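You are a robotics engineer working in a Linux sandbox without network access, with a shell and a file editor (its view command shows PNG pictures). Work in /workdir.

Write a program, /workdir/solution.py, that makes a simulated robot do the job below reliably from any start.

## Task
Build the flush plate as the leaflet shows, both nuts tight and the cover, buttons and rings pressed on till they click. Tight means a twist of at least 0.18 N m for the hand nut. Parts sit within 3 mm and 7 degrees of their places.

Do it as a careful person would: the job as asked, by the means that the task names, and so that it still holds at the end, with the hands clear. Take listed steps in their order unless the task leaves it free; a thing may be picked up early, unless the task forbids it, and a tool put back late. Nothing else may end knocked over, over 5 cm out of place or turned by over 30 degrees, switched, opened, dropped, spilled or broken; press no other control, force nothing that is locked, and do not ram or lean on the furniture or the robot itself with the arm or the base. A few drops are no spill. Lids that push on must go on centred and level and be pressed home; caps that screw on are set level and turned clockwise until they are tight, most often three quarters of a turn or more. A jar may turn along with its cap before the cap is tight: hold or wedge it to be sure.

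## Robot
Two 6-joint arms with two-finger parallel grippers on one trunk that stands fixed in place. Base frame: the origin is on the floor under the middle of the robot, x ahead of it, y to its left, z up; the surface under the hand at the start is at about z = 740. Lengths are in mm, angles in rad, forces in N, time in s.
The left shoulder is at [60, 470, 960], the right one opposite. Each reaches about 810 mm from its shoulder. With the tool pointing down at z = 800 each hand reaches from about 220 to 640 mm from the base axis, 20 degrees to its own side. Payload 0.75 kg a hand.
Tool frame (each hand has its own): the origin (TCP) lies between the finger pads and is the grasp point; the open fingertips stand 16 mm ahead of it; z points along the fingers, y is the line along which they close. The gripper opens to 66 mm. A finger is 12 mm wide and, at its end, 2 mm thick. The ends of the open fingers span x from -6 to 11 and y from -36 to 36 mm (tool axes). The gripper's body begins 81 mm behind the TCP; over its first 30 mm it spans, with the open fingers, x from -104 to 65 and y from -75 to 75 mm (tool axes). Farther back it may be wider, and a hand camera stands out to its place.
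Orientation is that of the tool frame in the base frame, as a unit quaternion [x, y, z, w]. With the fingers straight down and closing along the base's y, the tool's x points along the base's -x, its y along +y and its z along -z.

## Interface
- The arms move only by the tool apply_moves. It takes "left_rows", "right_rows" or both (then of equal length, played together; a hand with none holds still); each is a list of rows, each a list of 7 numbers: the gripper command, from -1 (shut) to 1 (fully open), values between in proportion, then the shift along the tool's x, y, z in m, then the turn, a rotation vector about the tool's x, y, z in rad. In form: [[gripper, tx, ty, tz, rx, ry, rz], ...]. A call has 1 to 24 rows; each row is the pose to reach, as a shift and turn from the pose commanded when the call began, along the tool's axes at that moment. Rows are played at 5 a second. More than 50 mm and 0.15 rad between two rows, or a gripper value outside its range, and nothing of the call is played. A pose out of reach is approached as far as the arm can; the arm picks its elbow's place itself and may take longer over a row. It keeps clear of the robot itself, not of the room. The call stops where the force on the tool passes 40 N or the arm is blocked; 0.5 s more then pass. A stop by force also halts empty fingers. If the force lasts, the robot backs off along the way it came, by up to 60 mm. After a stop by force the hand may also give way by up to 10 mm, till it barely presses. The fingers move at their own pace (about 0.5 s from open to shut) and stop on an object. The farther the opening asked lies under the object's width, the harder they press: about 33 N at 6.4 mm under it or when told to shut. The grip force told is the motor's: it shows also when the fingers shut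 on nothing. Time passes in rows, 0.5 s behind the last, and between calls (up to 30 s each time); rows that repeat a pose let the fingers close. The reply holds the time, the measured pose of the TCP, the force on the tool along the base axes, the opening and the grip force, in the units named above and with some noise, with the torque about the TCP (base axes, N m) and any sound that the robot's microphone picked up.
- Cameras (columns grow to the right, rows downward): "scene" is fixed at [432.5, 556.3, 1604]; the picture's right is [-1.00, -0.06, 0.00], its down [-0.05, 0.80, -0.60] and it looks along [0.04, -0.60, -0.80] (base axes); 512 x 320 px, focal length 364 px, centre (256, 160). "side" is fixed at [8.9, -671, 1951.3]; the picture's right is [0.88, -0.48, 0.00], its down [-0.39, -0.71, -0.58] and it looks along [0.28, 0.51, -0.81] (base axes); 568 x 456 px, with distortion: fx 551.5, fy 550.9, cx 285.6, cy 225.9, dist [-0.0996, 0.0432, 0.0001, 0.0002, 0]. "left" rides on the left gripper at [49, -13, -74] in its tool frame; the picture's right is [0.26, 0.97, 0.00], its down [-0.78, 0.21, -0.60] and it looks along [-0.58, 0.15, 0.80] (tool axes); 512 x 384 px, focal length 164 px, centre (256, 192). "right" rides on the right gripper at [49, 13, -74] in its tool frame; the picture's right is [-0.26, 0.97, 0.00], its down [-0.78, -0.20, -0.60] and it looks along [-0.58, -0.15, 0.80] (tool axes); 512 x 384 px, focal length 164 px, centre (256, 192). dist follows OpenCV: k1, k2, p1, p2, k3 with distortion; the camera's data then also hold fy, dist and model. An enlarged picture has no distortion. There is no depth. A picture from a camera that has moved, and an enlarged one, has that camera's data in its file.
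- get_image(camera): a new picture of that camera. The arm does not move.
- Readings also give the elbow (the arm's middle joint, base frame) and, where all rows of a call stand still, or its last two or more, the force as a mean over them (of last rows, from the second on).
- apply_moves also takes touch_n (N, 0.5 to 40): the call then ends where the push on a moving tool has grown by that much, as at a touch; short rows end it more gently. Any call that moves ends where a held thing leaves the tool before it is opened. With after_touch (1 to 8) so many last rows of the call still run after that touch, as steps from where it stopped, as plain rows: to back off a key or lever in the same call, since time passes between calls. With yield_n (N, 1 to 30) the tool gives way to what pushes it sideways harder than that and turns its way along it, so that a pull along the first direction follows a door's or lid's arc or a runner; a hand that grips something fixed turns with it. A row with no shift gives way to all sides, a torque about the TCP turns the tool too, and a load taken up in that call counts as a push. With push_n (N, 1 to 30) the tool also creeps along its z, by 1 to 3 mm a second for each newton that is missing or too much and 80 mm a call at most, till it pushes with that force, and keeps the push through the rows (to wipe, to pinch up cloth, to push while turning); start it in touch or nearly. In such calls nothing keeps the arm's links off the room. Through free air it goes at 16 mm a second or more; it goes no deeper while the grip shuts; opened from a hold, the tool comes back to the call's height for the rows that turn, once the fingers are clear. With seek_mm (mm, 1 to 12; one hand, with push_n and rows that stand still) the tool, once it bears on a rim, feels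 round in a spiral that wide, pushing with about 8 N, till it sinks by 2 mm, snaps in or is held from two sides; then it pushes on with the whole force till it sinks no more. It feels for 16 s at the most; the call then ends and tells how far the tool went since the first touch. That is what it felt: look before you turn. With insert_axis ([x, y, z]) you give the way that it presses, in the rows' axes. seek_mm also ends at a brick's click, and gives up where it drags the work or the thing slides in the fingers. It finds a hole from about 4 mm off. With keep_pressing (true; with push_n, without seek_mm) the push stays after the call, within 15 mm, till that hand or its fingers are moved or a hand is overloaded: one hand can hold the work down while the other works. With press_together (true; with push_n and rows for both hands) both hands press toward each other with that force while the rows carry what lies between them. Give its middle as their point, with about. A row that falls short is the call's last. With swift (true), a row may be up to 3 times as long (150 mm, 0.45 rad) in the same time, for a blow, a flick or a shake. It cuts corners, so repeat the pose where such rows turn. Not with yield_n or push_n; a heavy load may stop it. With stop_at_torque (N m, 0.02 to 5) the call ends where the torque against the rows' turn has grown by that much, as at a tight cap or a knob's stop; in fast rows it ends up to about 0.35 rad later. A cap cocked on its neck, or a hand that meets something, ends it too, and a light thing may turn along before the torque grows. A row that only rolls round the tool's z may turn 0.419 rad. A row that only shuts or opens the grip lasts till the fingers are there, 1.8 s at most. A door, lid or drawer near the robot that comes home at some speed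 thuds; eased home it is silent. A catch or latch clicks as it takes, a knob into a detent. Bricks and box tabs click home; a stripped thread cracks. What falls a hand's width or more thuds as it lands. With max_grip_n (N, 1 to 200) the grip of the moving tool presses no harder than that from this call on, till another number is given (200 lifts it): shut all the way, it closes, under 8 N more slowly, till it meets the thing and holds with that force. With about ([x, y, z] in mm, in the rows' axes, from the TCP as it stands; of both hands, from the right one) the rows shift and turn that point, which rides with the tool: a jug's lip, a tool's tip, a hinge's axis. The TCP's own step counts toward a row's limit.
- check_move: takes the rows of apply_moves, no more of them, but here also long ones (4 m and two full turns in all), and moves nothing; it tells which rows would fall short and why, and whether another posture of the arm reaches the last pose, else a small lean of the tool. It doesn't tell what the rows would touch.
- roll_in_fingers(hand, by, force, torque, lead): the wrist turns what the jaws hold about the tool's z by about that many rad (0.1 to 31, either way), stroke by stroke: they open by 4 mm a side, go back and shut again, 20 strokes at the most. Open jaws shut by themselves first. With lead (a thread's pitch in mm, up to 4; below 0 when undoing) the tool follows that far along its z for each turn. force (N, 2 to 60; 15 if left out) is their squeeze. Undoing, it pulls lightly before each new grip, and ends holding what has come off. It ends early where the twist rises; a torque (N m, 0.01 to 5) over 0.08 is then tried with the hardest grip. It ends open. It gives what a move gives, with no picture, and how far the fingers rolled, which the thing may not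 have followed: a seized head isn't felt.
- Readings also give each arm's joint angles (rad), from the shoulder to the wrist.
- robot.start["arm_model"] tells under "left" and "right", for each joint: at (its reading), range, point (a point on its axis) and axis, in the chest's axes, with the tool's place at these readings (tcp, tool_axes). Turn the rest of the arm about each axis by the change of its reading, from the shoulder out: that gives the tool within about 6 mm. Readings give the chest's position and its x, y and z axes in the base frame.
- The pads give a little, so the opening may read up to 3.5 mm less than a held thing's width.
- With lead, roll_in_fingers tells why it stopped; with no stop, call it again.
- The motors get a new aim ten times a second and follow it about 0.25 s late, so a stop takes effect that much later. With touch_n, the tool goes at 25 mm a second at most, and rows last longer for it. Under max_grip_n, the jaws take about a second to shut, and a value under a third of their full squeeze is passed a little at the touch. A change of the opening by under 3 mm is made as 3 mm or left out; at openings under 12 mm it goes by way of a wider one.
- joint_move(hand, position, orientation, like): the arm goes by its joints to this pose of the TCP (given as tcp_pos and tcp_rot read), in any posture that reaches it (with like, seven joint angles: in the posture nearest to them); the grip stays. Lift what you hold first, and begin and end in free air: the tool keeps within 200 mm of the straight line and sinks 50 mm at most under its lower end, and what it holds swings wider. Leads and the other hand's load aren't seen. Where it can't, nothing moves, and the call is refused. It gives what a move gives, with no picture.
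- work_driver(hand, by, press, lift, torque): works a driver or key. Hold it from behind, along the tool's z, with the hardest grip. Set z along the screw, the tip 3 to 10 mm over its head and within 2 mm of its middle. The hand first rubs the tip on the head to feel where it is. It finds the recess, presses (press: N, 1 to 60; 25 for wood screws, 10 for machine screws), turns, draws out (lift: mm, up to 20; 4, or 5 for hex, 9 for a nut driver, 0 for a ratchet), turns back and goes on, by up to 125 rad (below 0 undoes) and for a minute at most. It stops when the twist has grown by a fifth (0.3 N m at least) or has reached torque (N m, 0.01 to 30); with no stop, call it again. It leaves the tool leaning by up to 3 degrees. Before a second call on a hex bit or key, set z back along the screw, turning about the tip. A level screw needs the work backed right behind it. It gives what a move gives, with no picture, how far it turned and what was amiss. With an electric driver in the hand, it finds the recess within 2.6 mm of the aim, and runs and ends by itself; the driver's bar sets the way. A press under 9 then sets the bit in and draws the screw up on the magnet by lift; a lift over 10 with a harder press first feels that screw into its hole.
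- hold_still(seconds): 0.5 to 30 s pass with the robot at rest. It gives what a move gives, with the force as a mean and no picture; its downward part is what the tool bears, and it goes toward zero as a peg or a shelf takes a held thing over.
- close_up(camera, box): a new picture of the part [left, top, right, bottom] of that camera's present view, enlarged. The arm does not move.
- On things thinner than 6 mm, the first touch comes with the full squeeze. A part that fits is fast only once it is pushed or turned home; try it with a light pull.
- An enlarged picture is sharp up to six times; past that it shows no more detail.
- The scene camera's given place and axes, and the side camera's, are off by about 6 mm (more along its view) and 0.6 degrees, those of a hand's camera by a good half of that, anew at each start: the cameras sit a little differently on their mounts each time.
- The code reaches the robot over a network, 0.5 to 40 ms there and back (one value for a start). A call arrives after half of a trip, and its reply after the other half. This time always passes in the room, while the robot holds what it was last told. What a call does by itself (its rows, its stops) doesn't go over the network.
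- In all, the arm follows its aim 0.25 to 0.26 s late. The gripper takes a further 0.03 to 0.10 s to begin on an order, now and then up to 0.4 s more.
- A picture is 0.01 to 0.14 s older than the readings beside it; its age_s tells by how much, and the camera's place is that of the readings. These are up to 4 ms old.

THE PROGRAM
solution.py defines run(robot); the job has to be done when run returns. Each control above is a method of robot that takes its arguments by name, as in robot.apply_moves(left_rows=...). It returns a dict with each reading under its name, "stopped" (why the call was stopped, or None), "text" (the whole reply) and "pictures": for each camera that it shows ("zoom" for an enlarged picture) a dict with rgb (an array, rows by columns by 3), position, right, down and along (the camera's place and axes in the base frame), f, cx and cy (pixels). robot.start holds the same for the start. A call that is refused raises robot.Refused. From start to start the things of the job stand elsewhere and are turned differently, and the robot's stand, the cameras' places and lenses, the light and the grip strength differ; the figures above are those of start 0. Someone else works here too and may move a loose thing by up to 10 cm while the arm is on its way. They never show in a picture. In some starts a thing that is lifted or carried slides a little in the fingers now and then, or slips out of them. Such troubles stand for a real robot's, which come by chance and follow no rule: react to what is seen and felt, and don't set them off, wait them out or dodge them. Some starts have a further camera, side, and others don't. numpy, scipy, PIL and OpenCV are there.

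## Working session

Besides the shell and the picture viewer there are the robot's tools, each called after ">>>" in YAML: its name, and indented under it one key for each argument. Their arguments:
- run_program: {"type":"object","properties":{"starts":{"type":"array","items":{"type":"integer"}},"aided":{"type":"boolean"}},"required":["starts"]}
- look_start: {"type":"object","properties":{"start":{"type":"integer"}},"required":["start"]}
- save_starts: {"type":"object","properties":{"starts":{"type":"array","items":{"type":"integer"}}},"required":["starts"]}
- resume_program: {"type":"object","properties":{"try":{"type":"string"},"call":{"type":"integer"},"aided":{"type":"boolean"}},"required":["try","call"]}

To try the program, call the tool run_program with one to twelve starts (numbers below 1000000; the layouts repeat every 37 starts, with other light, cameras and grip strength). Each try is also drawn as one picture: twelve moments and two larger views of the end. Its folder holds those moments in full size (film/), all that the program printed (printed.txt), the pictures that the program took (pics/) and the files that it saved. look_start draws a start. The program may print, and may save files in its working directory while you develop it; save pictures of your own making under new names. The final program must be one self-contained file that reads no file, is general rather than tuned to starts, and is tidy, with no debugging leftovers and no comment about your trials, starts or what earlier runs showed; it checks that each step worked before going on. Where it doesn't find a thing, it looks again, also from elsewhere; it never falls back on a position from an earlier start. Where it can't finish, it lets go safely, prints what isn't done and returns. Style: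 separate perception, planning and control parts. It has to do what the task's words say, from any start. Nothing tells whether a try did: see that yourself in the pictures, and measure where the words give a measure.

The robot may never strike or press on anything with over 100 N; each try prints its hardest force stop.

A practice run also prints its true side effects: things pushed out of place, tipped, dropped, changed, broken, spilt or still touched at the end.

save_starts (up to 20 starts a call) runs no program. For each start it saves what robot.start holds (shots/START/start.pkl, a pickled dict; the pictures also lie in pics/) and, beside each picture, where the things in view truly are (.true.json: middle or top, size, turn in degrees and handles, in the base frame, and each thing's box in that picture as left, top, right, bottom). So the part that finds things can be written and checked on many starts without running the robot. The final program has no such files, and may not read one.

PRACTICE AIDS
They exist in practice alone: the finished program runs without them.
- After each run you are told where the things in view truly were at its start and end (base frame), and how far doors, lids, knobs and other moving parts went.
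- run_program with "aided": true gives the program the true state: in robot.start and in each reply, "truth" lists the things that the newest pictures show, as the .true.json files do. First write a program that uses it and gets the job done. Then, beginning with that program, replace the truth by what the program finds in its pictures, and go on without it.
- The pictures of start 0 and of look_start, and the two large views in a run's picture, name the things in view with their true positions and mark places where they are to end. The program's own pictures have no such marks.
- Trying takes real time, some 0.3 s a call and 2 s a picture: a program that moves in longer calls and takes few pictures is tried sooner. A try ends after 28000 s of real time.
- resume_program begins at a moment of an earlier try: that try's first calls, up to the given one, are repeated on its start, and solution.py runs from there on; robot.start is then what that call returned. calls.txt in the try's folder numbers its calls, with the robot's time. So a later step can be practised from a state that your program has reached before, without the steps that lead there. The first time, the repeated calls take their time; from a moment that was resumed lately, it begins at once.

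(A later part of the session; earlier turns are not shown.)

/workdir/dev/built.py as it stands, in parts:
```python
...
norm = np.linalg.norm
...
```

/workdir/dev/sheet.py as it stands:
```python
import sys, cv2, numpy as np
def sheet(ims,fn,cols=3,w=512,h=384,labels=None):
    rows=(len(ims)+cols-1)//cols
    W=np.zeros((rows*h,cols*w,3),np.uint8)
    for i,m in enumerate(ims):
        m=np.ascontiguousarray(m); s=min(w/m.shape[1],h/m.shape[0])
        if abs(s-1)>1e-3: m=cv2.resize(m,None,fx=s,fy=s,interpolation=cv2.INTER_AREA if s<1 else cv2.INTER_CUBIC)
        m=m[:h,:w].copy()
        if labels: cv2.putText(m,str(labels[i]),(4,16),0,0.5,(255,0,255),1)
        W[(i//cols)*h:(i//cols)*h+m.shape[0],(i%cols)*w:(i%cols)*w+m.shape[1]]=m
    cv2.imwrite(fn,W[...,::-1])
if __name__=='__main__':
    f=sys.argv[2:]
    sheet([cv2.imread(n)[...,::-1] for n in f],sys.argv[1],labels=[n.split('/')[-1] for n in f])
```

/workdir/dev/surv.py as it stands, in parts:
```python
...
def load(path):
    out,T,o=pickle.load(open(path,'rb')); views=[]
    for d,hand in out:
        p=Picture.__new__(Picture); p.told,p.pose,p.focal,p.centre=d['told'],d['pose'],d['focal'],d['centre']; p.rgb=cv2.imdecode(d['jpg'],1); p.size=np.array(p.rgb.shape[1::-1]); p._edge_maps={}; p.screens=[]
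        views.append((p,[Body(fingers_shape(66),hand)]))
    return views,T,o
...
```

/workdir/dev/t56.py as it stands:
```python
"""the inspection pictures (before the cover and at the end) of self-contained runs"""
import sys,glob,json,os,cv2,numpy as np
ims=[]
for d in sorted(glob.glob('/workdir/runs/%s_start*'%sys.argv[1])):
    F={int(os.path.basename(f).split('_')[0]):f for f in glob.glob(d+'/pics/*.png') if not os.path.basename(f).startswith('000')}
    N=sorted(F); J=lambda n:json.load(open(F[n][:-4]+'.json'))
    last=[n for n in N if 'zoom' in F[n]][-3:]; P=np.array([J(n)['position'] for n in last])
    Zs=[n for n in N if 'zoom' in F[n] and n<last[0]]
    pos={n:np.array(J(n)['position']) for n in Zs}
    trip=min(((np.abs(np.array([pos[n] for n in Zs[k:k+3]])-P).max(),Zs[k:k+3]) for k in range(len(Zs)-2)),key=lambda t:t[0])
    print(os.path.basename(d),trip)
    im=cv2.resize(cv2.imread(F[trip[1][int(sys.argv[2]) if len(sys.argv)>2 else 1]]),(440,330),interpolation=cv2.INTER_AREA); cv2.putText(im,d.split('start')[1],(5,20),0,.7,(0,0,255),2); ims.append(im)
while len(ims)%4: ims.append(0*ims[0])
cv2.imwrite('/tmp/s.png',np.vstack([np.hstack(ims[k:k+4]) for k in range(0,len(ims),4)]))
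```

View /tmp/s.png

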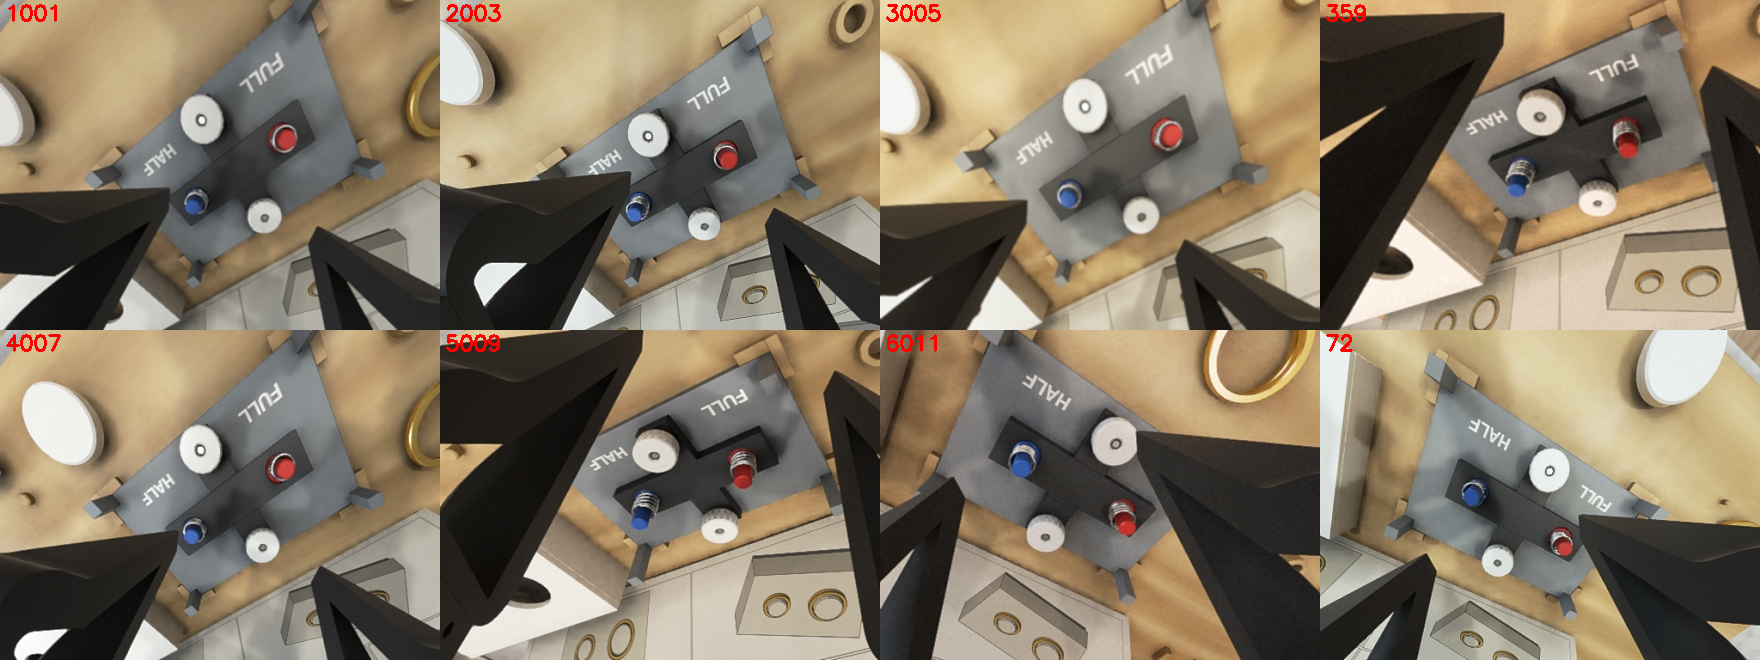

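>>> run_program:
  starts: [7013,8015,9017,10019,11022,12028,13031,14025]

```text
start 7013: the program ran to its end; ended at 1291 s after 979 calls; force stops 0; side effects: none; picture: runs/059_start7013/film.png
truly, at the start (base frame, mm): cross brace middle [657.0, 155.0, 764.0], turned -90.0 degrees; red push rod middle [377.0, 34.0, 766.0], turned -62.0 degrees; return spring middle [533.0, 159.0, 756.0], turned 134.0 degrees; blue push rod middle [389.0, -4.0, 766.0], turned -26.0 degrees; return spring middle [512.0, 114.0, 756.0], turned 40.0 degrees; hand nut middle [375.0, -105.0, 757.0], turned -156.0 degrees; large flush button middle [373.0, -196.0, 761.0], turned 152.0 degrees; hand nut middle [486.0, 166.0, 757.0], turned -2.0 degrees; small flush button middle [371.0, -483.0, 752.0], turned -80.0 degrees; cover plate middle [546.0, -319.0, 767.0], turned -90.0 degrees; large trim ring middle [567.0, 80.0, 754.0], turned -90.0 degrees; small trim ring middle [383.0, -368.0, 754.0], turned 13.0 degrees; back plate middle [522.0, -85.0, 769.0], turned -90.0 degrees; flush plate board middle [552.0, -95.0, 749.0], turned -90.0 degrees; flush plate leaflet middle [683.0, -155.0, 897.0], turned -90.0 degrees; guest soap middle [435.0, -480.0, 751.0], turned -90.0 degrees
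truly, at the end (base frame, mm): cross brace middle [522.0, -83.0, 762.0], turned 90.0 degrees; red push rod middle [523.0, -41.0, 774.0], turned -83.0 degrees; return spring middle [523.0, -125.0, 774.0], turned 85.0 degrees; blue push rod middle [523.0, -125.0, 774.0], turned -40.0 degrees; return spring middle [523.0, -41.0, 774.0], turned 58.0 degrees; hand nut middle [565.0, -83.0, 775.0], turned 170.0 degrees; large flush button middle [523.0, -41.0, 793.0], turned 148.0 degrees; hand nut middle [481.0, -83.0, 775.0], turned 8.0 degrees; small flush button middle [523.0, -125.0, 793.0], turned -34.0 degrees; cover plate middle [523.0, -83.0, 777.0], turned -90.0 degrees; large trim ring middle [523.0, -41.0, 796.0], turned -111.0 degrees; small trim ring middle [523.0, -125.0, 796.0], turned 42.0 degrees; guest soap middle [435.0, -480.0, 751.0], turned -90.0 degrees; lip balm tin middle [518.0, -480.0, 750.0], turned -90.0 degrees; green guest tray left front ear middle [422.0, -608.0, 741.0], turned to -0.0 degrees (shut 90.0, open 0.0); green guest tray left inner wall middle [498.0, -562.0, 741.0], turned to -0.0 degrees (shut 90.0, open 0.0)
truly, parts that move: green guest tray left inner wall turns from 90 (shut) to 0 (open) degrees: -0 at the start, -0 to -0 on the way, -0 at the end; green guest tray left front ear turns from 90 (shut) to 0 (open) degrees: -0 at the start, -0 to -0 on the way, -0 at the end
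Trying again: the spring on the red rod is not where it was expected.
Trying again: the left arm cannot reach its goal.
The flush plate is built.

start 8015: the program ran to its end; ended at 1087 s after 791 calls; force stops 0; side effects: none; picture: runs/059_start8015/film.png
truly, at the start (base frame, mm): cross brace middle [557.0, 255.0, 764.0], turned -90.0 degrees; red push rod middle [298.0, 95.0, 766.0], turned 174.0 degrees; return spring middle [333.0, 192.0, 756.0], turned -14.0 degrees; blue push rod middle [280.0, -24.0, 766.0], turned 3.0 degrees; return spring middle [263.0, 80.0, 756.0], turned 121.0 degrees; hand nut middle [300.0, 236.0, 757.0], turned -100.0 degrees; large flush button middle [336.0, -166.0, 761.0], turned 20.0 degrees; hand nut middle [284.0, 344.0, 753.0], turned -153.0 degrees; small flush button middle [316.0, -72.0, 761.0], turned -64.0 degrees; cover plate middle [446.0, -219.0, 767.0], turned -90.0 degrees; large trim ring middle [449.0, 194.0, 754.0], turned 83.0 degrees; small trim ring middle [331.0, -273.0, 754.0], turned 26.0 degrees; back plate middle [422.0, 15.0, 769.0], turned -90.0 degrees; flush plate leaflet middle [584.0, -55.0, 897.0], turned -90.0 degrees; flush plate board middle [452.0, 5.0, 749.0], turned -90.0 degrees; lip balm tin middle [418.0, -380.0, 750.0], turned -90.0 degrees
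truly, at the end (base frame, mm): cross brace middle [421.0, 18.0, 762.0], turned -90.0 degrees; red push rod middle [420.0, 59.0, 774.0], turned -171.0 degrees; return spring middle [419.0, -25.0, 774.0], turned -25.0 degrees; blue push rod middle [420.0, -25.0, 774.0], turned -11.0 degrees; return spring middle [420.0, 59.0, 774.0], turned 180.0 degrees; hand nut middle [462.0, 17.0, 775.0], turned -147.0 degrees; large flush button middle [420.0, 59.0, 793.0], turned 20.0 degrees; hand nut middle [378.0, 17.0, 775.0], turned 26.0 degrees; small flush button middle [420.0, -25.0, 793.0], turned -49.0 degrees; cover plate middle [420.0, 17.0, 777.0], turned -90.0 degrees; large trim ring middle [420.0, 59.0, 796.0], turned 83.0 degrees; small trim ring middle [420.0, -25.0, 796.0], turned 57.0 degrees; guest soap middle [335.0, -380.0, 751.0], turned -90.0 degrees; lip balm tin middle [418.0, -380.0, 750.0], turned -90.0 degrees; green guest tray left front ear middle [322.0, -508.0, 741.0], turned to -0.0 degrees (shut 90.0, open 0.0); green guest tray left inner wall middle [398.0, -462.0, 741.0], turned to -0.0 degrees (shut 90.0, open 0.0)
truly, parts that move: green guest tray left inner wall turns from 90 (shut) to 0 (open) degrees: -0 at the start, -0 to -0 on the way, -0 at the end; green guest tray left front ear turns from 90 (shut) to 0 (open) degrees: -0 at the start, -0 to -0 on the way, -0 at the end; green guest tray left outer wall turns from 90 (shut) to 0 (open) degrees: 0 at the start, 0 to 0 on the way, 0 at the end; green guest tray left back ear turns from 90 (shut) to 0 (open) degrees: 0 at the start, 0 to 0 on the way, 0 at the end
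The flush plate is built.

start 9017: the program ran to its end; ended at 1083 s after 758 calls; force stops 0; side effects: none; picture: runs/059_start9017/film.png
truly, at the start (base frame, mm): cross brace middle [707.0, 305.0, 764.0], turned -90.0 degrees; red push rod middle [462.0, 41.0, 766.0], turned -118.0 degrees; return spring middle [448.0, 105.0, 756.0], turned 100.0 degrees; blue push rod middle [519.0, 234.0, 766.0], turned 66.0 degrees; return spring middle [499.0, 378.0, 756.0], turned 17.0 degrees; hand nut middle [475.0, 253.0, 757.0], turned -144.0 degrees; large flush button middle [424.0, -59.0, 761.0], turned 139.0 degrees; hand nut middle [591.0, 372.0, 757.0], turned 126.0 degrees; small flush button middle [447.0, -170.0, 761.0], turned 134.0 degrees; cover plate middle [596.0, -169.0, 767.0], turned -90.0 degrees; large trim ring middle [600.0, 261.0, 754.0], turned -115.0 degrees; small trim ring middle [443.0, -244.0, 754.0], turned -66.0 degrees; guest soap middle [485.0, -330.0, 751.0], turned -90.0 degrees; back plate middle [572.0, 65.0, 769.0], turned -90.0 degrees; flush plate board middle [602.0, 55.0, 749.0], turned -90.0 degrees; lip balm tin middle [568.0, -330.0, 750.0], turned -90.0 degrees
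truly, at the end (base frame, mm): cross brace middle [572.0, 65.0, 762.0], turned -90.0 degrees; red push rod middle [572.0, 107.0, 774.0], turned -104.0 degrees; return spring middle [572.0, 107.0, 774.0], turned 113.0 degrees; blue push rod middle [572.0, 23.0, 774.0], turned 40.0 degrees; return spring middle [571.0, 23.0, 774.0], turned -87.0 degrees; hand nut middle [530.0, 65.0, 775.0], turned 168.0 degrees; large flush button middle [572.0, 107.0, 793.0], turned 172.0 degrees; hand nut middle [614.0, 65.0, 775.0], turned 74.0 degrees; small flush button middle [571.0, 23.0, 793.0], turned 43.0 degrees; cover plate middle [572.0, 65.0, 777.0], turned -90.0 degrees; large trim ring middle [572.0, 107.0, 796.0], turned -131.0 degrees; small trim ring middle [572.0, 23.0, 796.0], turned 40.0 degrees; guest soap middle [485.0, -330.0, 751.0], turned -90.0 degrees; green guest tray left front ear middle [472.0, -458.0, 741.0], turned to -0.0 degrees (shut 90.0, open 0.0); green guest tray left inner wall middle [548.0, -412.0, 741.0], turned to -0.0 degrees (shut 90.0, open 0.0); green guest tray left wall top middle [548.0, -435.0, 741.0], turned to -0.0 degrees (shut 90.0, open 0.0)
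truly, parts that move: green guest tray left inner wall turns from 90 (shut) to 0 (open) degrees: -0 at the start, -0 to -0 on the way, -0 at the end; green guest tray left front ear turns from 90 (shut) to 0 (open) degrees: -0 at the start, -0 to -0 on the way, -0 at the end; green guest tray left wall top turns from 90 (shut) to 0 (open) degrees: -0 at the start, -0 to -0 on the way, -0 at the end
The flush plate is built.

start 10019: the program ran to its end; ended at 978 s after 733 calls; force stops 0; side effects: none; picture: runs/059_start10019/film.png
truly, at the start (base frame, mm): cross brace middle [607.0, 305.0, 764.0], turned -90.0 degrees; red push rod middle [337.0, 313.0, 766.0], turned 76.0 degrees; return spring middle [317.0, 380.0, 756.0], turned -64.0 degrees; blue push rod middle [336.0, 68.0, 766.0], turned 55.0 degrees; return spring middle [398.0, 217.0, 756.0], turned 92.0 degrees; hand nut middle [315.0, 199.0, 757.0], turned -110.0 degrees; large flush button middle [363.0, -38.0, 761.0], turned -112.0 degrees; hand nut middle [393.0, 315.0, 757.0], turned 171.0 degrees; small flush button middle [339.0, -158.0, 761.0], turned 6.0 degrees; cover plate middle [496.0, -169.0, 767.0], turned -90.0 degrees; large trim ring middle [492.0, 260.0, 754.0], turned 5.0 degrees; small trim ring middle [372.0, -231.0, 754.0], turned -90.0 degrees; back plate middle [472.0, 65.0, 769.0], turned -90.0 degrees; flush plate board middle [502.0, 55.0, 749.0], turned -90.0 degrees; flush plate leaflet middle [634.0, -5.0, 897.0], turned -90.0 degrees; guest soap middle [385.0, -330.0, 751.0], turned -90.0 degrees
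truly, at the end (base frame, mm): cross brace middle [470.0, 68.0, 762.0], turned -90.0 degrees; red push rod middle [470.0, 109.0, 774.0], turned 64.0 degrees; return spring middle [471.0, 25.0, 774.0], turned -64.0 degrees; blue push rod middle [471.0, 25.0, 774.0], turned 71.0 degrees; return spring middle [470.0, 109.0, 774.0], turned 77.0 degrees; hand nut middle [513.0, 67.0, 775.0], turned -142.0 degrees; large flush button middle [470.0, 109.0, 793.0], turned -111.0 degrees; hand nut middle [429.0, 67.0, 775.0], turned 128.0 degrees; small flush button middle [471.0, 25.0, 793.0], turned 8.0 degrees; cover plate middle [471.0, 67.0, 777.0], turned -90.0 degrees; large trim ring middle [471.0, 109.0, 796.0], turned -10.0 degrees; small trim ring middle [470.0, 25.0, 796.0], turned -105.0 degrees; guest soap middle [385.0, -330.0, 751.0], turned -90.0 degrees; green guest tray left front ear middle [372.0, -458.0, 741.0], turned to -0.0 degrees (shut 90.0, open 0.0); green guest tray left inner wall middle [448.0, -412.0, 741.0], turned to -0.0 degrees (shut 90.0, open 0.0); green guest tray left wall top middle [448.0, -435.0, 741.0], turned to -0.0 degrees (shut 90.0, open 0.0)
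truly, parts that move: green guest tray left inner wall turns from 90 (shut) to 0 (open) degrees: -0 at the start, -0 to -0 on the way, -0 at the end; green guest tray left front ear turns from 90 (shut) to 0 (open) degrees: -0 at the start, -0 to -0 on the way, -0 at the end; green guest tray left wall top turns from 90 (shut) to 0 (open) degrees: -0 at the start, -0 to -0 on the way, -0 at the end
The flush plate is built.

start 11022: the program ran to its end; ended at 1159 s after 869 calls; force stops 0; side effects: none; picture: runs/059_start11022/film.png
truly, at the start (base frame, mm): cross brace middle [707.0, 255.0, 764.0], turned -90.0 degrees; red push rod middle [617.0, 184.0, 766.0], turned 166.0 degrees; return spring middle [443.0, 101.0, 756.0], turned -144.0 degrees; blue push rod middle [633.0, 283.0, 766.0], turned -65.0 degrees; return spring middle [423.0, 40.0, 756.0], turned 0.0 degrees; hand nut middle [452.0, 281.0, 757.0], turned 86.0 degrees; large flush button middle [445.0, -92.0, 761.0], turned -176.0 degrees; hand nut middle [436.0, -34.0, 757.0], turned -164.0 degrees; small flush button middle [442.0, -186.0, 761.0], turned 135.0 degrees; cover plate middle [596.0, -219.0, 767.0], turned -90.0 degrees; large trim ring middle [539.0, 299.0, 754.0], turned 72.0 degrees; small trim ring middle [434.0, -267.0, 754.0], turned 80.0 degrees; back plate middle [572.0, 15.0, 769.0], turned -90.0 degrees; flush plate board middle [602.0, 5.0, 749.0], turned -90.0 degrees; guest soap middle [485.0, -380.0, 751.0], turned -90.0 degrees; flush plate leaflet middle [734.0, -55.0, 897.0], turned -90.0 degrees
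truly, at the end (base frame, mm): cross brace middle [569.0, 18.0, 762.0], turned -90.0 degrees; red push rod middle [568.0, 60.0, 774.0], turned 157.0 degrees; return spring middle [568.0, 60.0, 774.0], turned -147.0 degrees; blue push rod middle [568.0, -24.0, 774.0], turned -109.0 degrees; hand nut middle [526.0, 18.0, 775.0], turned 23.0 degrees; large flush button middle [568.0, 60.0, 793.0], turned -162.0 degrees; small flush button middle [569.0, -24.0, 793.0], turned 166.0 degrees; cover plate middle [568.0, 18.0, 777.0], turned -90.0 degrees; large trim ring middle [568.0, 60.0, 796.0], turned 43.0 degrees; small trim ring middle [568.0, -24.0, 796.0], turned 170.0 degrees; guest soap middle [485.0, -380.0, 751.0], turned -90.0 degrees; green guest tray left front ear middle [472.0, -508.0, 741.0], turned to -0.0 degrees (shut 90.0, open 0.0); lip balm tin middle [568.0, -380.0, 750.0], turned -90.0 degrees; green guest tray left outer wall middle [548.0, -508.0, 741.0], turned to 0.0 degrees (shut 90.0, open 0.0); green guest tray front wall middle [471.0, -635.0, 741.0], turned to -0.0 degrees (shut 90.0, open 0.0); hand lotion middle [655.0, -380.0, 776.0], turned -90.0 degrees
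truly, parts that move: green guest tray left inner wall turns from 90 (shut) to 0 (open) degrees: -0 at the start, -0 to -0 on the way, -0 at the end; green guest tray left front ear turns from 90 (shut) to 0 (open) degrees: -0 at the start, -0 to -0 on the way, -0 at the end; green guest tray left outer wall turns from 90 (shut) to 0 (open) degrees: 0 at the start, 0 to 0 on the way, 0 at the end; green guest tray left back ear turns from 90 (shut) to 0 (open) degrees: 0 at the start, 0 to 0 on the way, 0 at the end; green guest tray front wall turns from 90 (shut) to 0 (open) degrees: -0 at the start, -0 to -0 on the way, -0 at the end
The flush plate is built.

start 12028: the program ran to its end; ended at 1046 s after 800 calls; force stops 0; side effects: none; picture: runs/059_start12028/film.png
truly, at the start (base frame, mm): cross brace middle [557.0, 155.0, 764.0], turned -90.0 degrees; red push rod middle [315.0, -174.0, 766.0], turned 48.0 degrees; return spring middle [296.0, 46.0, 756.0], turned 87.0 degrees; blue push rod middle [436.0, 199.0, 766.0], turned 131.0 degrees; return spring middle [290.0, 234.0, 756.0], turned 98.0 degrees; hand nut middle [296.0, -28.0, 757.0], turned -73.0 degrees; large flush button middle [322.0, -235.0, 761.0], turned -90.0 degrees; hand nut middle [289.0, 142.0, 757.0], turned 135.0 degrees; small flush button middle [339.0, -295.0, 761.0], turned -117.0 degrees; cover plate middle [446.0, -319.0, 767.0], turned -90.0 degrees; large trim ring middle [431.0, 66.0, 754.0], turned -148.0 degrees; small trim ring middle [299.0, -399.0, 754.0], turned -141.0 degrees; flush plate leaflet middle [584.0, -155.0, 897.0], turned -90.0 degrees; back plate middle [422.0, -85.0, 769.0], turned -90.0 degrees; flush plate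 board middle [452.0, -95.0, 749.0], turned -90.0 degrees; guest soap middle [335.0, -480.0, 751.0], turned -90.0 degrees
truly, at the end (base frame, mm): cross brace middle [424.0, -84.0, 762.0], turned -90.0 degrees; red push rod middle [424.0, -42.0, 774.0], turned 54.0 degrees; return spring middle [424.0, -42.0, 774.0], turned 75.0 degrees; blue push rod middle [424.0, -126.0, 774.0], turned 23.0 degrees; return spring middle [424.0, -126.0, 774.0], turned -168.0 degrees; hand nut middle [466.0, -84.0, 775.0], turned -110.0 degrees; large flush button middle [424.0, -42.0, 793.0], turned -91.0 degrees; hand nut middle [382.0, -84.0, 775.0], turned 73.0 degrees; small flush button middle [424.0, -126.0, 793.0], turned -102.0 degrees; cover plate middle [424.0, -84.0, 777.0], turned -90.0 degrees; large trim ring middle [424.0, -42.0, 796.0], turned -163.0 degrees; small trim ring middle [424.0, -126.0, 796.0], turned -111.0 degrees; guest soap middle [335.0, -480.0, 751.0], turned -90.0 degrees; lip balm tin middle [418.0, -480.0, 750.0], turned -90.0 degrees; hand lotion middle [505.0, -480.0, 776.0], turned -90.0 degrees; green guest tray left inner wall middle [398.0, -562.0, 741.0], turned to -0.0 degrees (shut 90.0, open 0.0)
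truly, parts that move: green guest tray left inner wall turns from 90 (shut) to 0 (open) degrees: -0 at the start, -0 to -0 on the way, -0 at the end; green guest tray left wall top turns from 90 (shut) to 0 (open) degrees: -0 at the start, -0 to -0 on the way, -0 at the end
Trying again: the cover plate slipped out of the fingers.
The flush plate is built.

start 13031: the program ran to its end; ended at 1177 s after 897 calls; force stops 0; side effects: none; picture: runs/059_start13031/film.png
truly, at the start (base frame, mm): cross brace middle [707.0, 205.0, 764.0], turned -90.0 degrees; red push rod middle [431.0, 13.0, 766.0], turned 33.0 degrees; return spring middle [481.0, 182.0, 756.0], turned 104.0 degrees; blue push rod middle [463.0, 278.0, 766.0], turned -68.0 degrees; return spring middle [422.0, 195.0, 756.0], turned -107.0 degrees; hand nut middle [430.0, 133.0, 757.0], turned 51.0 degrees; large flush button middle [454.0, -138.0, 761.0], turned 3.0 degrees; hand nut middle [624.0, 257.0, 757.0], turned 177.0 degrees; small flush button middle [472.0, -258.0, 761.0], turned -90.0 degrees; cover plate middle [596.0, -269.0, 767.0], turned -90.0 degrees; large trim ring middle [617.0, 130.0, 754.0], turned -90.0 degrees; small trim ring middle [472.0, -331.0, 754.0], turned -90.0 degrees; back plate middle [572.0, -35.0, 769.0], turned -90.0 degrees; flush plate board middle [602.0, -45.0, 749.0], turned -90.0 degrees; flush plate leaflet middle [734.0, -105.0, 897.0], turned -90.0 degrees; guest soap middle [485.0, -430.0, 751.0], turned -90.0 degrees
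truly, at the end (base frame, mm): cross brace middle [571.0, -36.0, 762.0], turned -90.0 degrees; red push rod middle [571.0, 6.0, 774.0], turned 48.0 degrees; blue push rod middle [571.0, -78.0, 774.0], turned -97.0 degrees; return spring middle [571.0, -78.0, 774.0], turned -153.0 degrees; hand nut middle [613.0, -36.0, 775.0], turned -13.0 degrees; large flush button middle [571.0, 6.0, 793.0], turned 34.0 degrees; hand nut middle [529.0, -36.0, 775.0], turned 109.0 degrees; small flush button middle [571.0, -78.0, 793.0], turned -103.0 degrees; cover plate middle [571.0, -36.0, 777.0], turned -90.0 degrees; large trim ring middle [571.0, 6.0, 796.0], turned -105.0 degrees; small trim ring middle [571.0, -78.0, 796.0], turned -87.0 degrees; guest soap middle [485.0, -430.0, 751.0], turned -90.0 degrees; green guest tray left front ear middle [472.0, -558.0, 741.0], turned to -0.0 degrees (shut 90.0, open 0.0); lip balm tin middle [568.0, -430.0, 750.0], turned -90.0 degrees; green guest tray left inner wall middle [548.0, -512.0, 741.0], turned to -0.0 degrees (shut 90.0, open 0.0); green guest tray left wall top middle [548.0, -535.0, 741.0], turned to -0.0 degrees (shut 90.0, open 0.0)
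truly, parts that move: green guest tray left inner wall turns from 90 (shut) to 0 (open) degrees: -0 at the start, -0 to -0 on the way, -0 at the end; green guest tray left front ear turns from 90 (shut) to 0 (open) degrees: -0 at the start, -0 to -0 on the way, -0 at the end; green guest tray left wall top turns from 90 (shut) to 0 (open) degrees: -0 at the start, -0 to -0 on the way, -0 at the end
The flush plate is built.

start 14025: the program ran to its end; ended at 1013 s after 767 calls; force stops 0; side effects: none; picture: runs/059_start14025/film.png
truly, at the start (base frame, mm): cross brace middle [557.0, 305.0, 764.0], turned -90.0 degrees; red push rod middle [402.0, 263.0, 766.0], turned 59.0 degrees; return spring middle [451.0, 286.0, 756.0], turned 156.0 degrees; blue push rod middle [290.0, 172.0, 766.0], turned 70.0 degrees; return spring middle [270.0, 229.0, 756.0], turned -177.0 degrees; hand nut middle [314.0, 58.0, 757.0], turned 149.0 degrees; large flush button middle [291.0, -56.0, 761.0], turned 25.0 degrees; hand nut middle [465.0, 336.0, 757.0], turned -150.0 degrees; small flush button middle [322.0, -158.0, 761.0], turned -90.0 degrees; cover plate middle [446.0, -169.0, 767.0], turned -90.0 degrees; large trim ring middle [467.0, 230.0, 754.0], turned -90.0 degrees; small trim ring middle [281.0, -255.0, 754.0], turned -46.0 degrees; flush plate leaflet middle [584.0, -5.0, 897.0], turned -90.0 degrees; back plate middle [422.0, 65.0, 769.0], turned -90.0 degrees; flush plate board middle [452.0, 55.0, 749.0], turned -90.0 degrees; guest soap middle [335.0, -330.0, 751.0], turned -90.0 degrees
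truly, at the end (base frame, mm): cross brace middle [419.0, 68.0, 762.0], turned -90.0 degrees; red push rod middle [419.0, 110.0, 774.0], turned 45.0 degrees; return spring middle [419.0, 110.0, 774.0], turned 127.0 degrees; hand nut middle [378.0, 68.0, 775.0], turned 128.0 degrees; large flush button middle [419.0, 110.0, 793.0], turned 40.0 degrees; hand nut middle [462.0, 68.0, 775.0], turned 146.0 degrees; small flush button middle [420.0, 26.0, 793.0], turned -75.0 degrees; cover plate middle [420.0, 68.0, 777.0], turned -90.0 degrees; large trim ring middle [420.0, 110.0, 796.0], turned -150.0 degrees; small trim ring middle [419.0, 26.0, 796.0], turned -77.0 degrees; guest soap middle [335.0, -330.0, 751.0], turned -90.0 degrees; green guest tray left front ear middle [322.0, -458.0, 741.0], turned to -0.0 degrees (shut 90.0, open 0.0); green guest tray left inner wall middle [398.0, -412.0, 741.0], turned to -0.0 degrees (shut 90.0, open 0.0); lip balm tin middle [418.0, -330.0, 750.0], turned -90.0 degrees; green guest tray left wall top middle [398.0, -435.0, 741.0], turned to -0.0 degrees (shut 90.0, open 0.0); green guest tray left outer wall middle [398.0, -458.0, 741.0], turned to 0.0 degrees (shut 90.0, open 0.0)
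truly, parts that move: green guest tray left inner wall turns from 90 (shut) to 0 (open) degrees: -0 at the start, -0 to -0 on the way, -0 at the end; green guest tray left front ear turns from 90 (shut) to 0 (open) degrees: -0 at the start, -0 to -0 on the way, -0 at the end; green guest tray left wall top turns from 90 (shut) to 0 (open) degrees: -0 at the start, -0 to -0 on the way, -0 at the end; green guest tray left outer wall turns from 90 (shut) to 0 (open) degrees: 0 at the start, 0 to 0 on the way, 0 at the end
The flush plate is built.
```

```bash
cd /workdir/dev; python t56.py 059 1
```

```text
059_start10019 (np.float64(2.6999999999999886), [504, 507, 510])
059_start11022 (np.float64(2.0), [620, 623, 626])
059_start12028 (np.float64(2.7000000000000455), [512, 515, 518])
059_start13031 (np.float64(2.7000000000000455), [655, 658, 661])
059_start14025 (np.float64(1.3999999999999773), [537, 540, 543])
059_start7013 (np.float64(1.4000000000000057), [719, 722, 725])
059_start8015 (np.float64(3.599999999999966), [568, 571, 574])
059_start9017 (np.float64(2.5999999999999943), [521, 524, 527])
```

View /tmp/s.png

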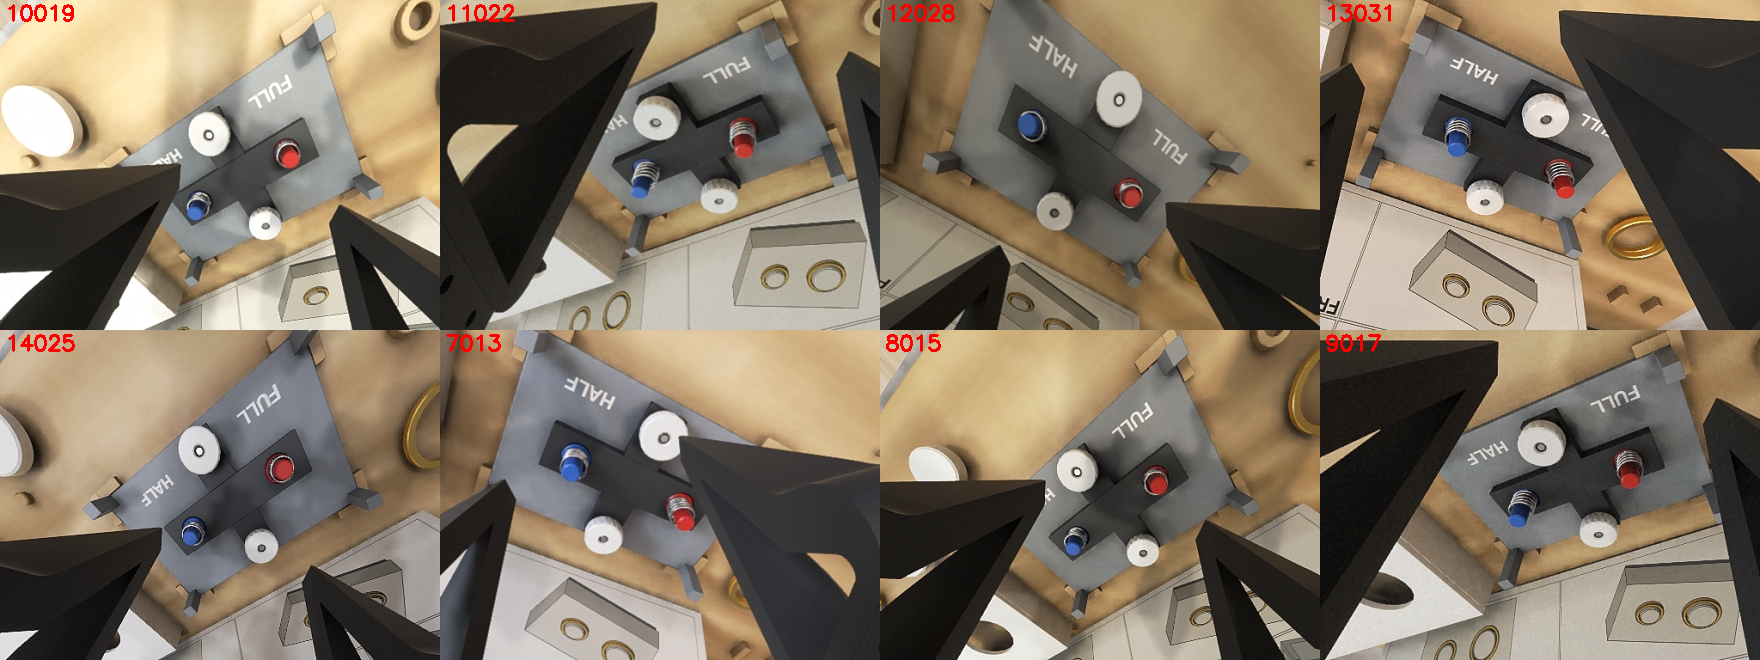

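```bash
cd /workdir/dev; cat harness.py | head -90; cat stub.py; ls ../runs | awk -F_ '{print $1}' | uniq -c | tail -22 | tr '\n' ';'; ls ../runs/055_* | head -20
```

```text
"""dev harness: logging, checkpoints, resume"""
import sys,pickle,os,time,io,json,glob
sys.path.insert(0,'/workdir/dev')
import built
from built import *
from sheet import sheet
np.set_printoptions(precision=2,suppress=True,linewidth=200)
MR=np.array([1,1,1,1e3,1e3,1e3])
KINDS={n:v for n,v in vars(built).items() if isinstance(v,Kind)}
class Log:
    def __init__(s,robot,first=0):
        s._r=robot; s.start=robot.start; s.Refused=robot.Refused; s.calls=[('start',{},robot.start,None)]; s.first=first; s.tag=None; s.truth={}; s._t(robot.start)
    def _t(s,r):
        if r.get('truth'): s.last_truth=r['truth']
    @property
    def n(s): return s.first+len(s.calls)-1
    def __getattr__(s,k):
        f=getattr(s._r,k)
        def g(**kw):
            r=f(**kw); s._t(r); c=dict(r)
            if c.get('pictures'):
                c['pictures']={n:dict(p,rgb=cv2.imencode('.jpg',p['rgb'],[1,97])[1]) for n,p in c['pictures'].items()}
            s.calls.append((k,kw,c,s.tag)); return r
        return g
    def save(s): pickle.dump((s.first,s.calls),open('log.pkl','wb'))
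def load_log(run):
    first,calls=pickle.load(open((glob.glob('/workdir/runs/%s/log.pkl'%run) or glob.glob('/workdir/runs/%s*/log.pkl'%run))[0],'rb'))
    for c in calls[1:]:
        for p in (c[2].get('pictures') or {}).values(): p['rgb']=cv2.imdecode(p['rgb'],1)
    return first,calls
def dump(job,name):
    ids={id(v):('kind',n) for n,v in KINDS.items()}; ids.update({id(v.shape):('shape',n) for n,v in KINDS.items()}); ids[id(job.robot)]=('robot',''); ids[id(job.robot.Refused)]=('refused','')
    class P(pickle.Pickler):
        def persistent_id(s,o): return ids.get(id(o))
    P(open('ck_%04d_%s.pkl'%(job.robot.n,name.replace(' ','_')),'wb')).dump(job)
def restore(robot,run,name):
    f=sorted(glob.glob('/workdir/runs/%s/ck_*%s*.pkl'%(run,name)) or glob.glob('/workdir/runs/%s*/ck_*%s*.pkl'%(run,name)))[-1]; R=Log(robot,int(f.split('ck_')[1][:4])) if robot else None
    class U(pickle.Unpickler):
        def persistent_load(s,i): return R if i[0]=='robot' else (robot.Refused if robot else Trouble) if i[0]=='refused' else KINDS[i[1]] if i[0]=='kind' else KINDS[i[1]].shape
    job=U(open(f,'rb')).load()
    for p in job.scene.parts: p.__dict__.setdefault('secured',False); p.__dict__.setdefault('sought_at',[]); p.__dict__.setdefault('leeway',1.6 if p.kind in RINGS else 3.)
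    job.troubles=(Trouble,robot.Refused if robot else Trouble,np.linalg.LinAlgError)
    for a in job.arms:
        if robot and not hasattr(a,'aim_known'):
            a.link.low[2]=.12; a._read(robot.start if a.side+'_tcp_pos' in robot.start else robot.hold_still(seconds=.5)); a._guess_aim(1)
    return job
def draw(pic,bodies,screens=(),scale=2,spacing=4,im=None,col=(0,255,0)):
    if im is None: im=cv2.resize(pic.rgb.clip(0,255).astype(np.uint8),None,fx=scale,fy=scale,interpolation=cv2.INTER_CUBIC)
    o=Outline(pic,bodies,screens,spacing)
    for p,w in zip(o.pixels,o.weights):
        cv2.circle(im,tuple(int(round(x*16)) for x in ((p+.5)*scale-.5)),int(7*scale),col if w>.9 else (255,0,255),-1,cv2.LINE_AA,4)
    return im
def shot(n):
    s=pickle.load(open('/workdir/shots/%d/start.pkl'%n,'rb')); T=list({(t['name'],tuple(t['centre'])):t for f in glob.glob('/workdir/shots/%d/pics/*.true.json'%n) for t in json.load(open(f))['things']}.values())
    return s,T
def origin(T):
    for name,d in (('back plate',(0,0)),('flush plate board',(30,-10))):
        for t in T:
            if t['name']==name: return np.array([t['centre'][0]-d[0],t['centre'][1]-d[1],749.])
TRUTH={'far hand nut':'hand nut','near hand nut':'hand nut','spring on the red rod':'return spring','spring on the blue rod':'return spring'}
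import sys,os; sys.path.insert(0,'/workdir/dev')
from job import *
def run(robot):
    n=int(os.getcwd().split('start')[-1])
    drops={}.get(n,{})
    go(robot,drops=drops)
     10 037;      8 038;      8 039;      8 040;      8 041;      1 042;      8 043;      8 044;      1 045;      1 046;      2 047;      4 048;      1 049;      1 050;      1 051;      1 052;      8 053;      8 054;      6 055;      8 056;      8 058;      8 059;../runs/055_start100:
calls.txt
ck_0000_fit_cover_plate.pkl
film
film.png
log.pkl
o.txt
pics
printed.txt
solution.py
v0051_survey.jpg
v0054_part.jpg
v0064_held.jpg
v0069_held.jpg
v0069_watch.jpg
v0074_held.jpg
v0074_watch.jpg
v0091_held.jpg
v0091_watch.jpg
v0095_part.jpg
```

```bash
cd /workdir/dev; cat > t57.py <<'E'
"""board and plate drift by step in aided logs"""
import pickle,glob,sys,numpy as np,os
np.set_printoptions(precision=1,suppress=True)
for d in sorted(glob.glob('/workdir/runs/%s*'%sys.argv[1])):
    if not os.path.exists(d+'/log.pkl'): continue
    first,calls=pickle.load(open(d+'/log.pkl','rb'))
    marks=[(int(l[1:l.index(']')]),' '.join(l.split()[1:5])) for l in open(d+'/o.txt') if l[0]=='[' and l.split()[1] in('FIT','TIGHTEN','PRESS')]
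    B=[(first+k,np.array(t['centre'][:2]),t['yaw']) for k,c in enumerate(calls) for t in (c[2].get('truth') or []) if t['name']=='flush plate board']
    if not B: print(d,'no truth'); continue
    out=[]; last=B[0]
    for (n,m),(n2,_) in zip(marks,marks[1:]+[(1e9,'')]):
        b=[x for x in B if x[0]<=n2+3][-1]
        if np.linalg.norm(b[1]-last[1])>.25: out.append('%s %s'%(m[:16],b[1]-last[1]))
        last=b
    print(os.path.basename(d),B[0][1],'total',B[-1][1]-B[0][1],' | '.join(out))
E
python t57.py 053; python t57.py 044;python t57.py 043; python t57.py 041
```

```text
053_start56 [452.  55.] total [-1.  1.] TIGHTEN far hand [0. 1.] | TIGHTEN near han [-1.  0.]
053_start57 [552. -95.] total [-1.  2.] TIGHTEN far hand [-3.  0.] | TIGHTEN near han [3. 2.] | FIT large trim r [-1.  0.]
053_start59 [552.   5.] total [ 0. -1.] TIGHTEN far hand [ 0. -1.]
053_start79 [502.  55.] total [-2.  4.] TIGHTEN far hand [-1.  3.] | TIGHTEN near han [-1.  1.]
053_start81 [602. -45.] total [ 0. -1.] TIGHTEN far hand [ 0. -1.]
053_start82 [452. 105.] total [ 3. -3.] TIGHTEN near han [ 3. -3.]
053_start85 [452.  55.] total [-2.  3.] TIGHTEN far hand [-2.  3.]
053_start86 [552. 105.] total [-2.  3.] TIGHTEN far hand [-1.  2.] | TIGHTEN near han [-1.  1.]
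044_start38 [502.  55.] total [ 2. -1.] TIGHTEN far hand [-1.  2.] | TIGHTEN near han [ 3. -3.]
044_start40 [452. -95.] total [-2. -1.] TIGHTEN far hand [-1.  0.] | TIGHTEN near han [-1. -1.] | FIT spring on th [0. 1.] | PRESS cover plat [ 0. -1.]
044_start41 [552.  55.] total [ 7. -5.] TIGHTEN near han [ 7. -6.] | FIT small flush  [0. 1.]
044_start48 [452.  55.] total [1. 0.] TIGHTEN far hand [-1.  2.] | TIGHTEN near han [ 3. -3.] | PRESS cover plat [-1.  0.] | FIT small trim r [0. 1.]
044_start49 [552. 105.] total [ 1. -1.] TIGHTEN far hand [ 1. -1.]
044_start53 [552. -95.] total [-1.  0.] TIGHTEN far hand [-2.  0.] | TIGHTEN near han [1. 1.] | PRESS cover plat [ 0. -1.] | PRESS large flus [0. 1.] | FIT small flush  [ 0. -1.] | FIT large trim r [0. 1.] | PRESS large trim [ 0. -1.]
044_start54 [502. -45.] total [-1.  0.] TIGHTEN far hand [-1.  0.]
044_start55 [502.   5.] total [ 2. -3.] TIGHTEN near han [ 2. -3.]
043_start50 [552.  55.] total [ 6. -5.] TIGHTEN far hand [ 1. -2.] | TIGHTEN near han [ 6. -4.] | FIT spring on th [0. 1.] | PRESS small trim [-1.  0.]
043_start52 [502.   5.] total [ 3. -2.] TIGHTEN far hand [0. 1.] | TIGHTEN near han [ 3. -3.]
043_start58 [452.   5.] total [ 4. -1.] TIGHTEN far hand [-1.  5.] | TIGHTEN near han [ 5. -7.] | FIT large flush  [0. 1.]
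043_start60 [452.   5.] total [ 4. -3.] TIGHTEN far hand [0. 2.] | TIGHTEN near han [ 4. -5.]
043_start74 [502. -45.] total [-1.  0.] TIGHTEN near han [-1.  0.]
043_start80 [502.   5.] total [ 3. -4.] TIGHTEN near han [ 3. -4.] | PRESS large trim [0. 1.] | PRESS small trim [ 0. -1.]
043_start84 [502.   5.] total [ 6. -4.] TIGHTEN far hand [0. 2.] | TIGHTEN near han [ 6. -6.]
043_start88 [602.   5.] total [ 2. -8.] TIGHTEN far hand [ 0. -2.] | TIGHTEN near han [ 2. -6.]
041_start39 [452.  55.] total [0. 0.] TIGHTEN far hand [-2.  2.] | TIGHTEN near han [ 3. -2.] | PRESS small trim [-1.  0.]
041_start42 [502.  55.] total [ 2. -1.] TIGHTEN far hand [-1.  2.] | TIGHTEN near han [ 4. -3.] | PRESS large trim [-1.  0.]
041_start43 [502.   5.] total [ 6. -3.] TIGHTEN far hand [0. 3.] | TIGHTEN far hand [0. 1.] | TIGHTEN near han [ 6. -7.]
041_start44 [602. -45.] total [1. 0.] TIGHTEN near han [1. 0.]
041_start45 [452. 105.] total [ 4. -4.] TIGHTEN near han [ 4. -4.]
041_start46 [502. -45.] total [-1.  0.] TIGHTEN far hand [-1.  0.]
041_start47 [502.   5.] total [ 1. -1.] TIGHTEN far hand [0. 1.] | TIGHTEN near han [ 2. -2.] | PRESS large trim [-1.  0.]
041_start51 [602.   5.] total [ 1. -4.] TIGHTEN far hand [ 1. -1.] | TIGHTEN near han [ 0. -3.]
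```

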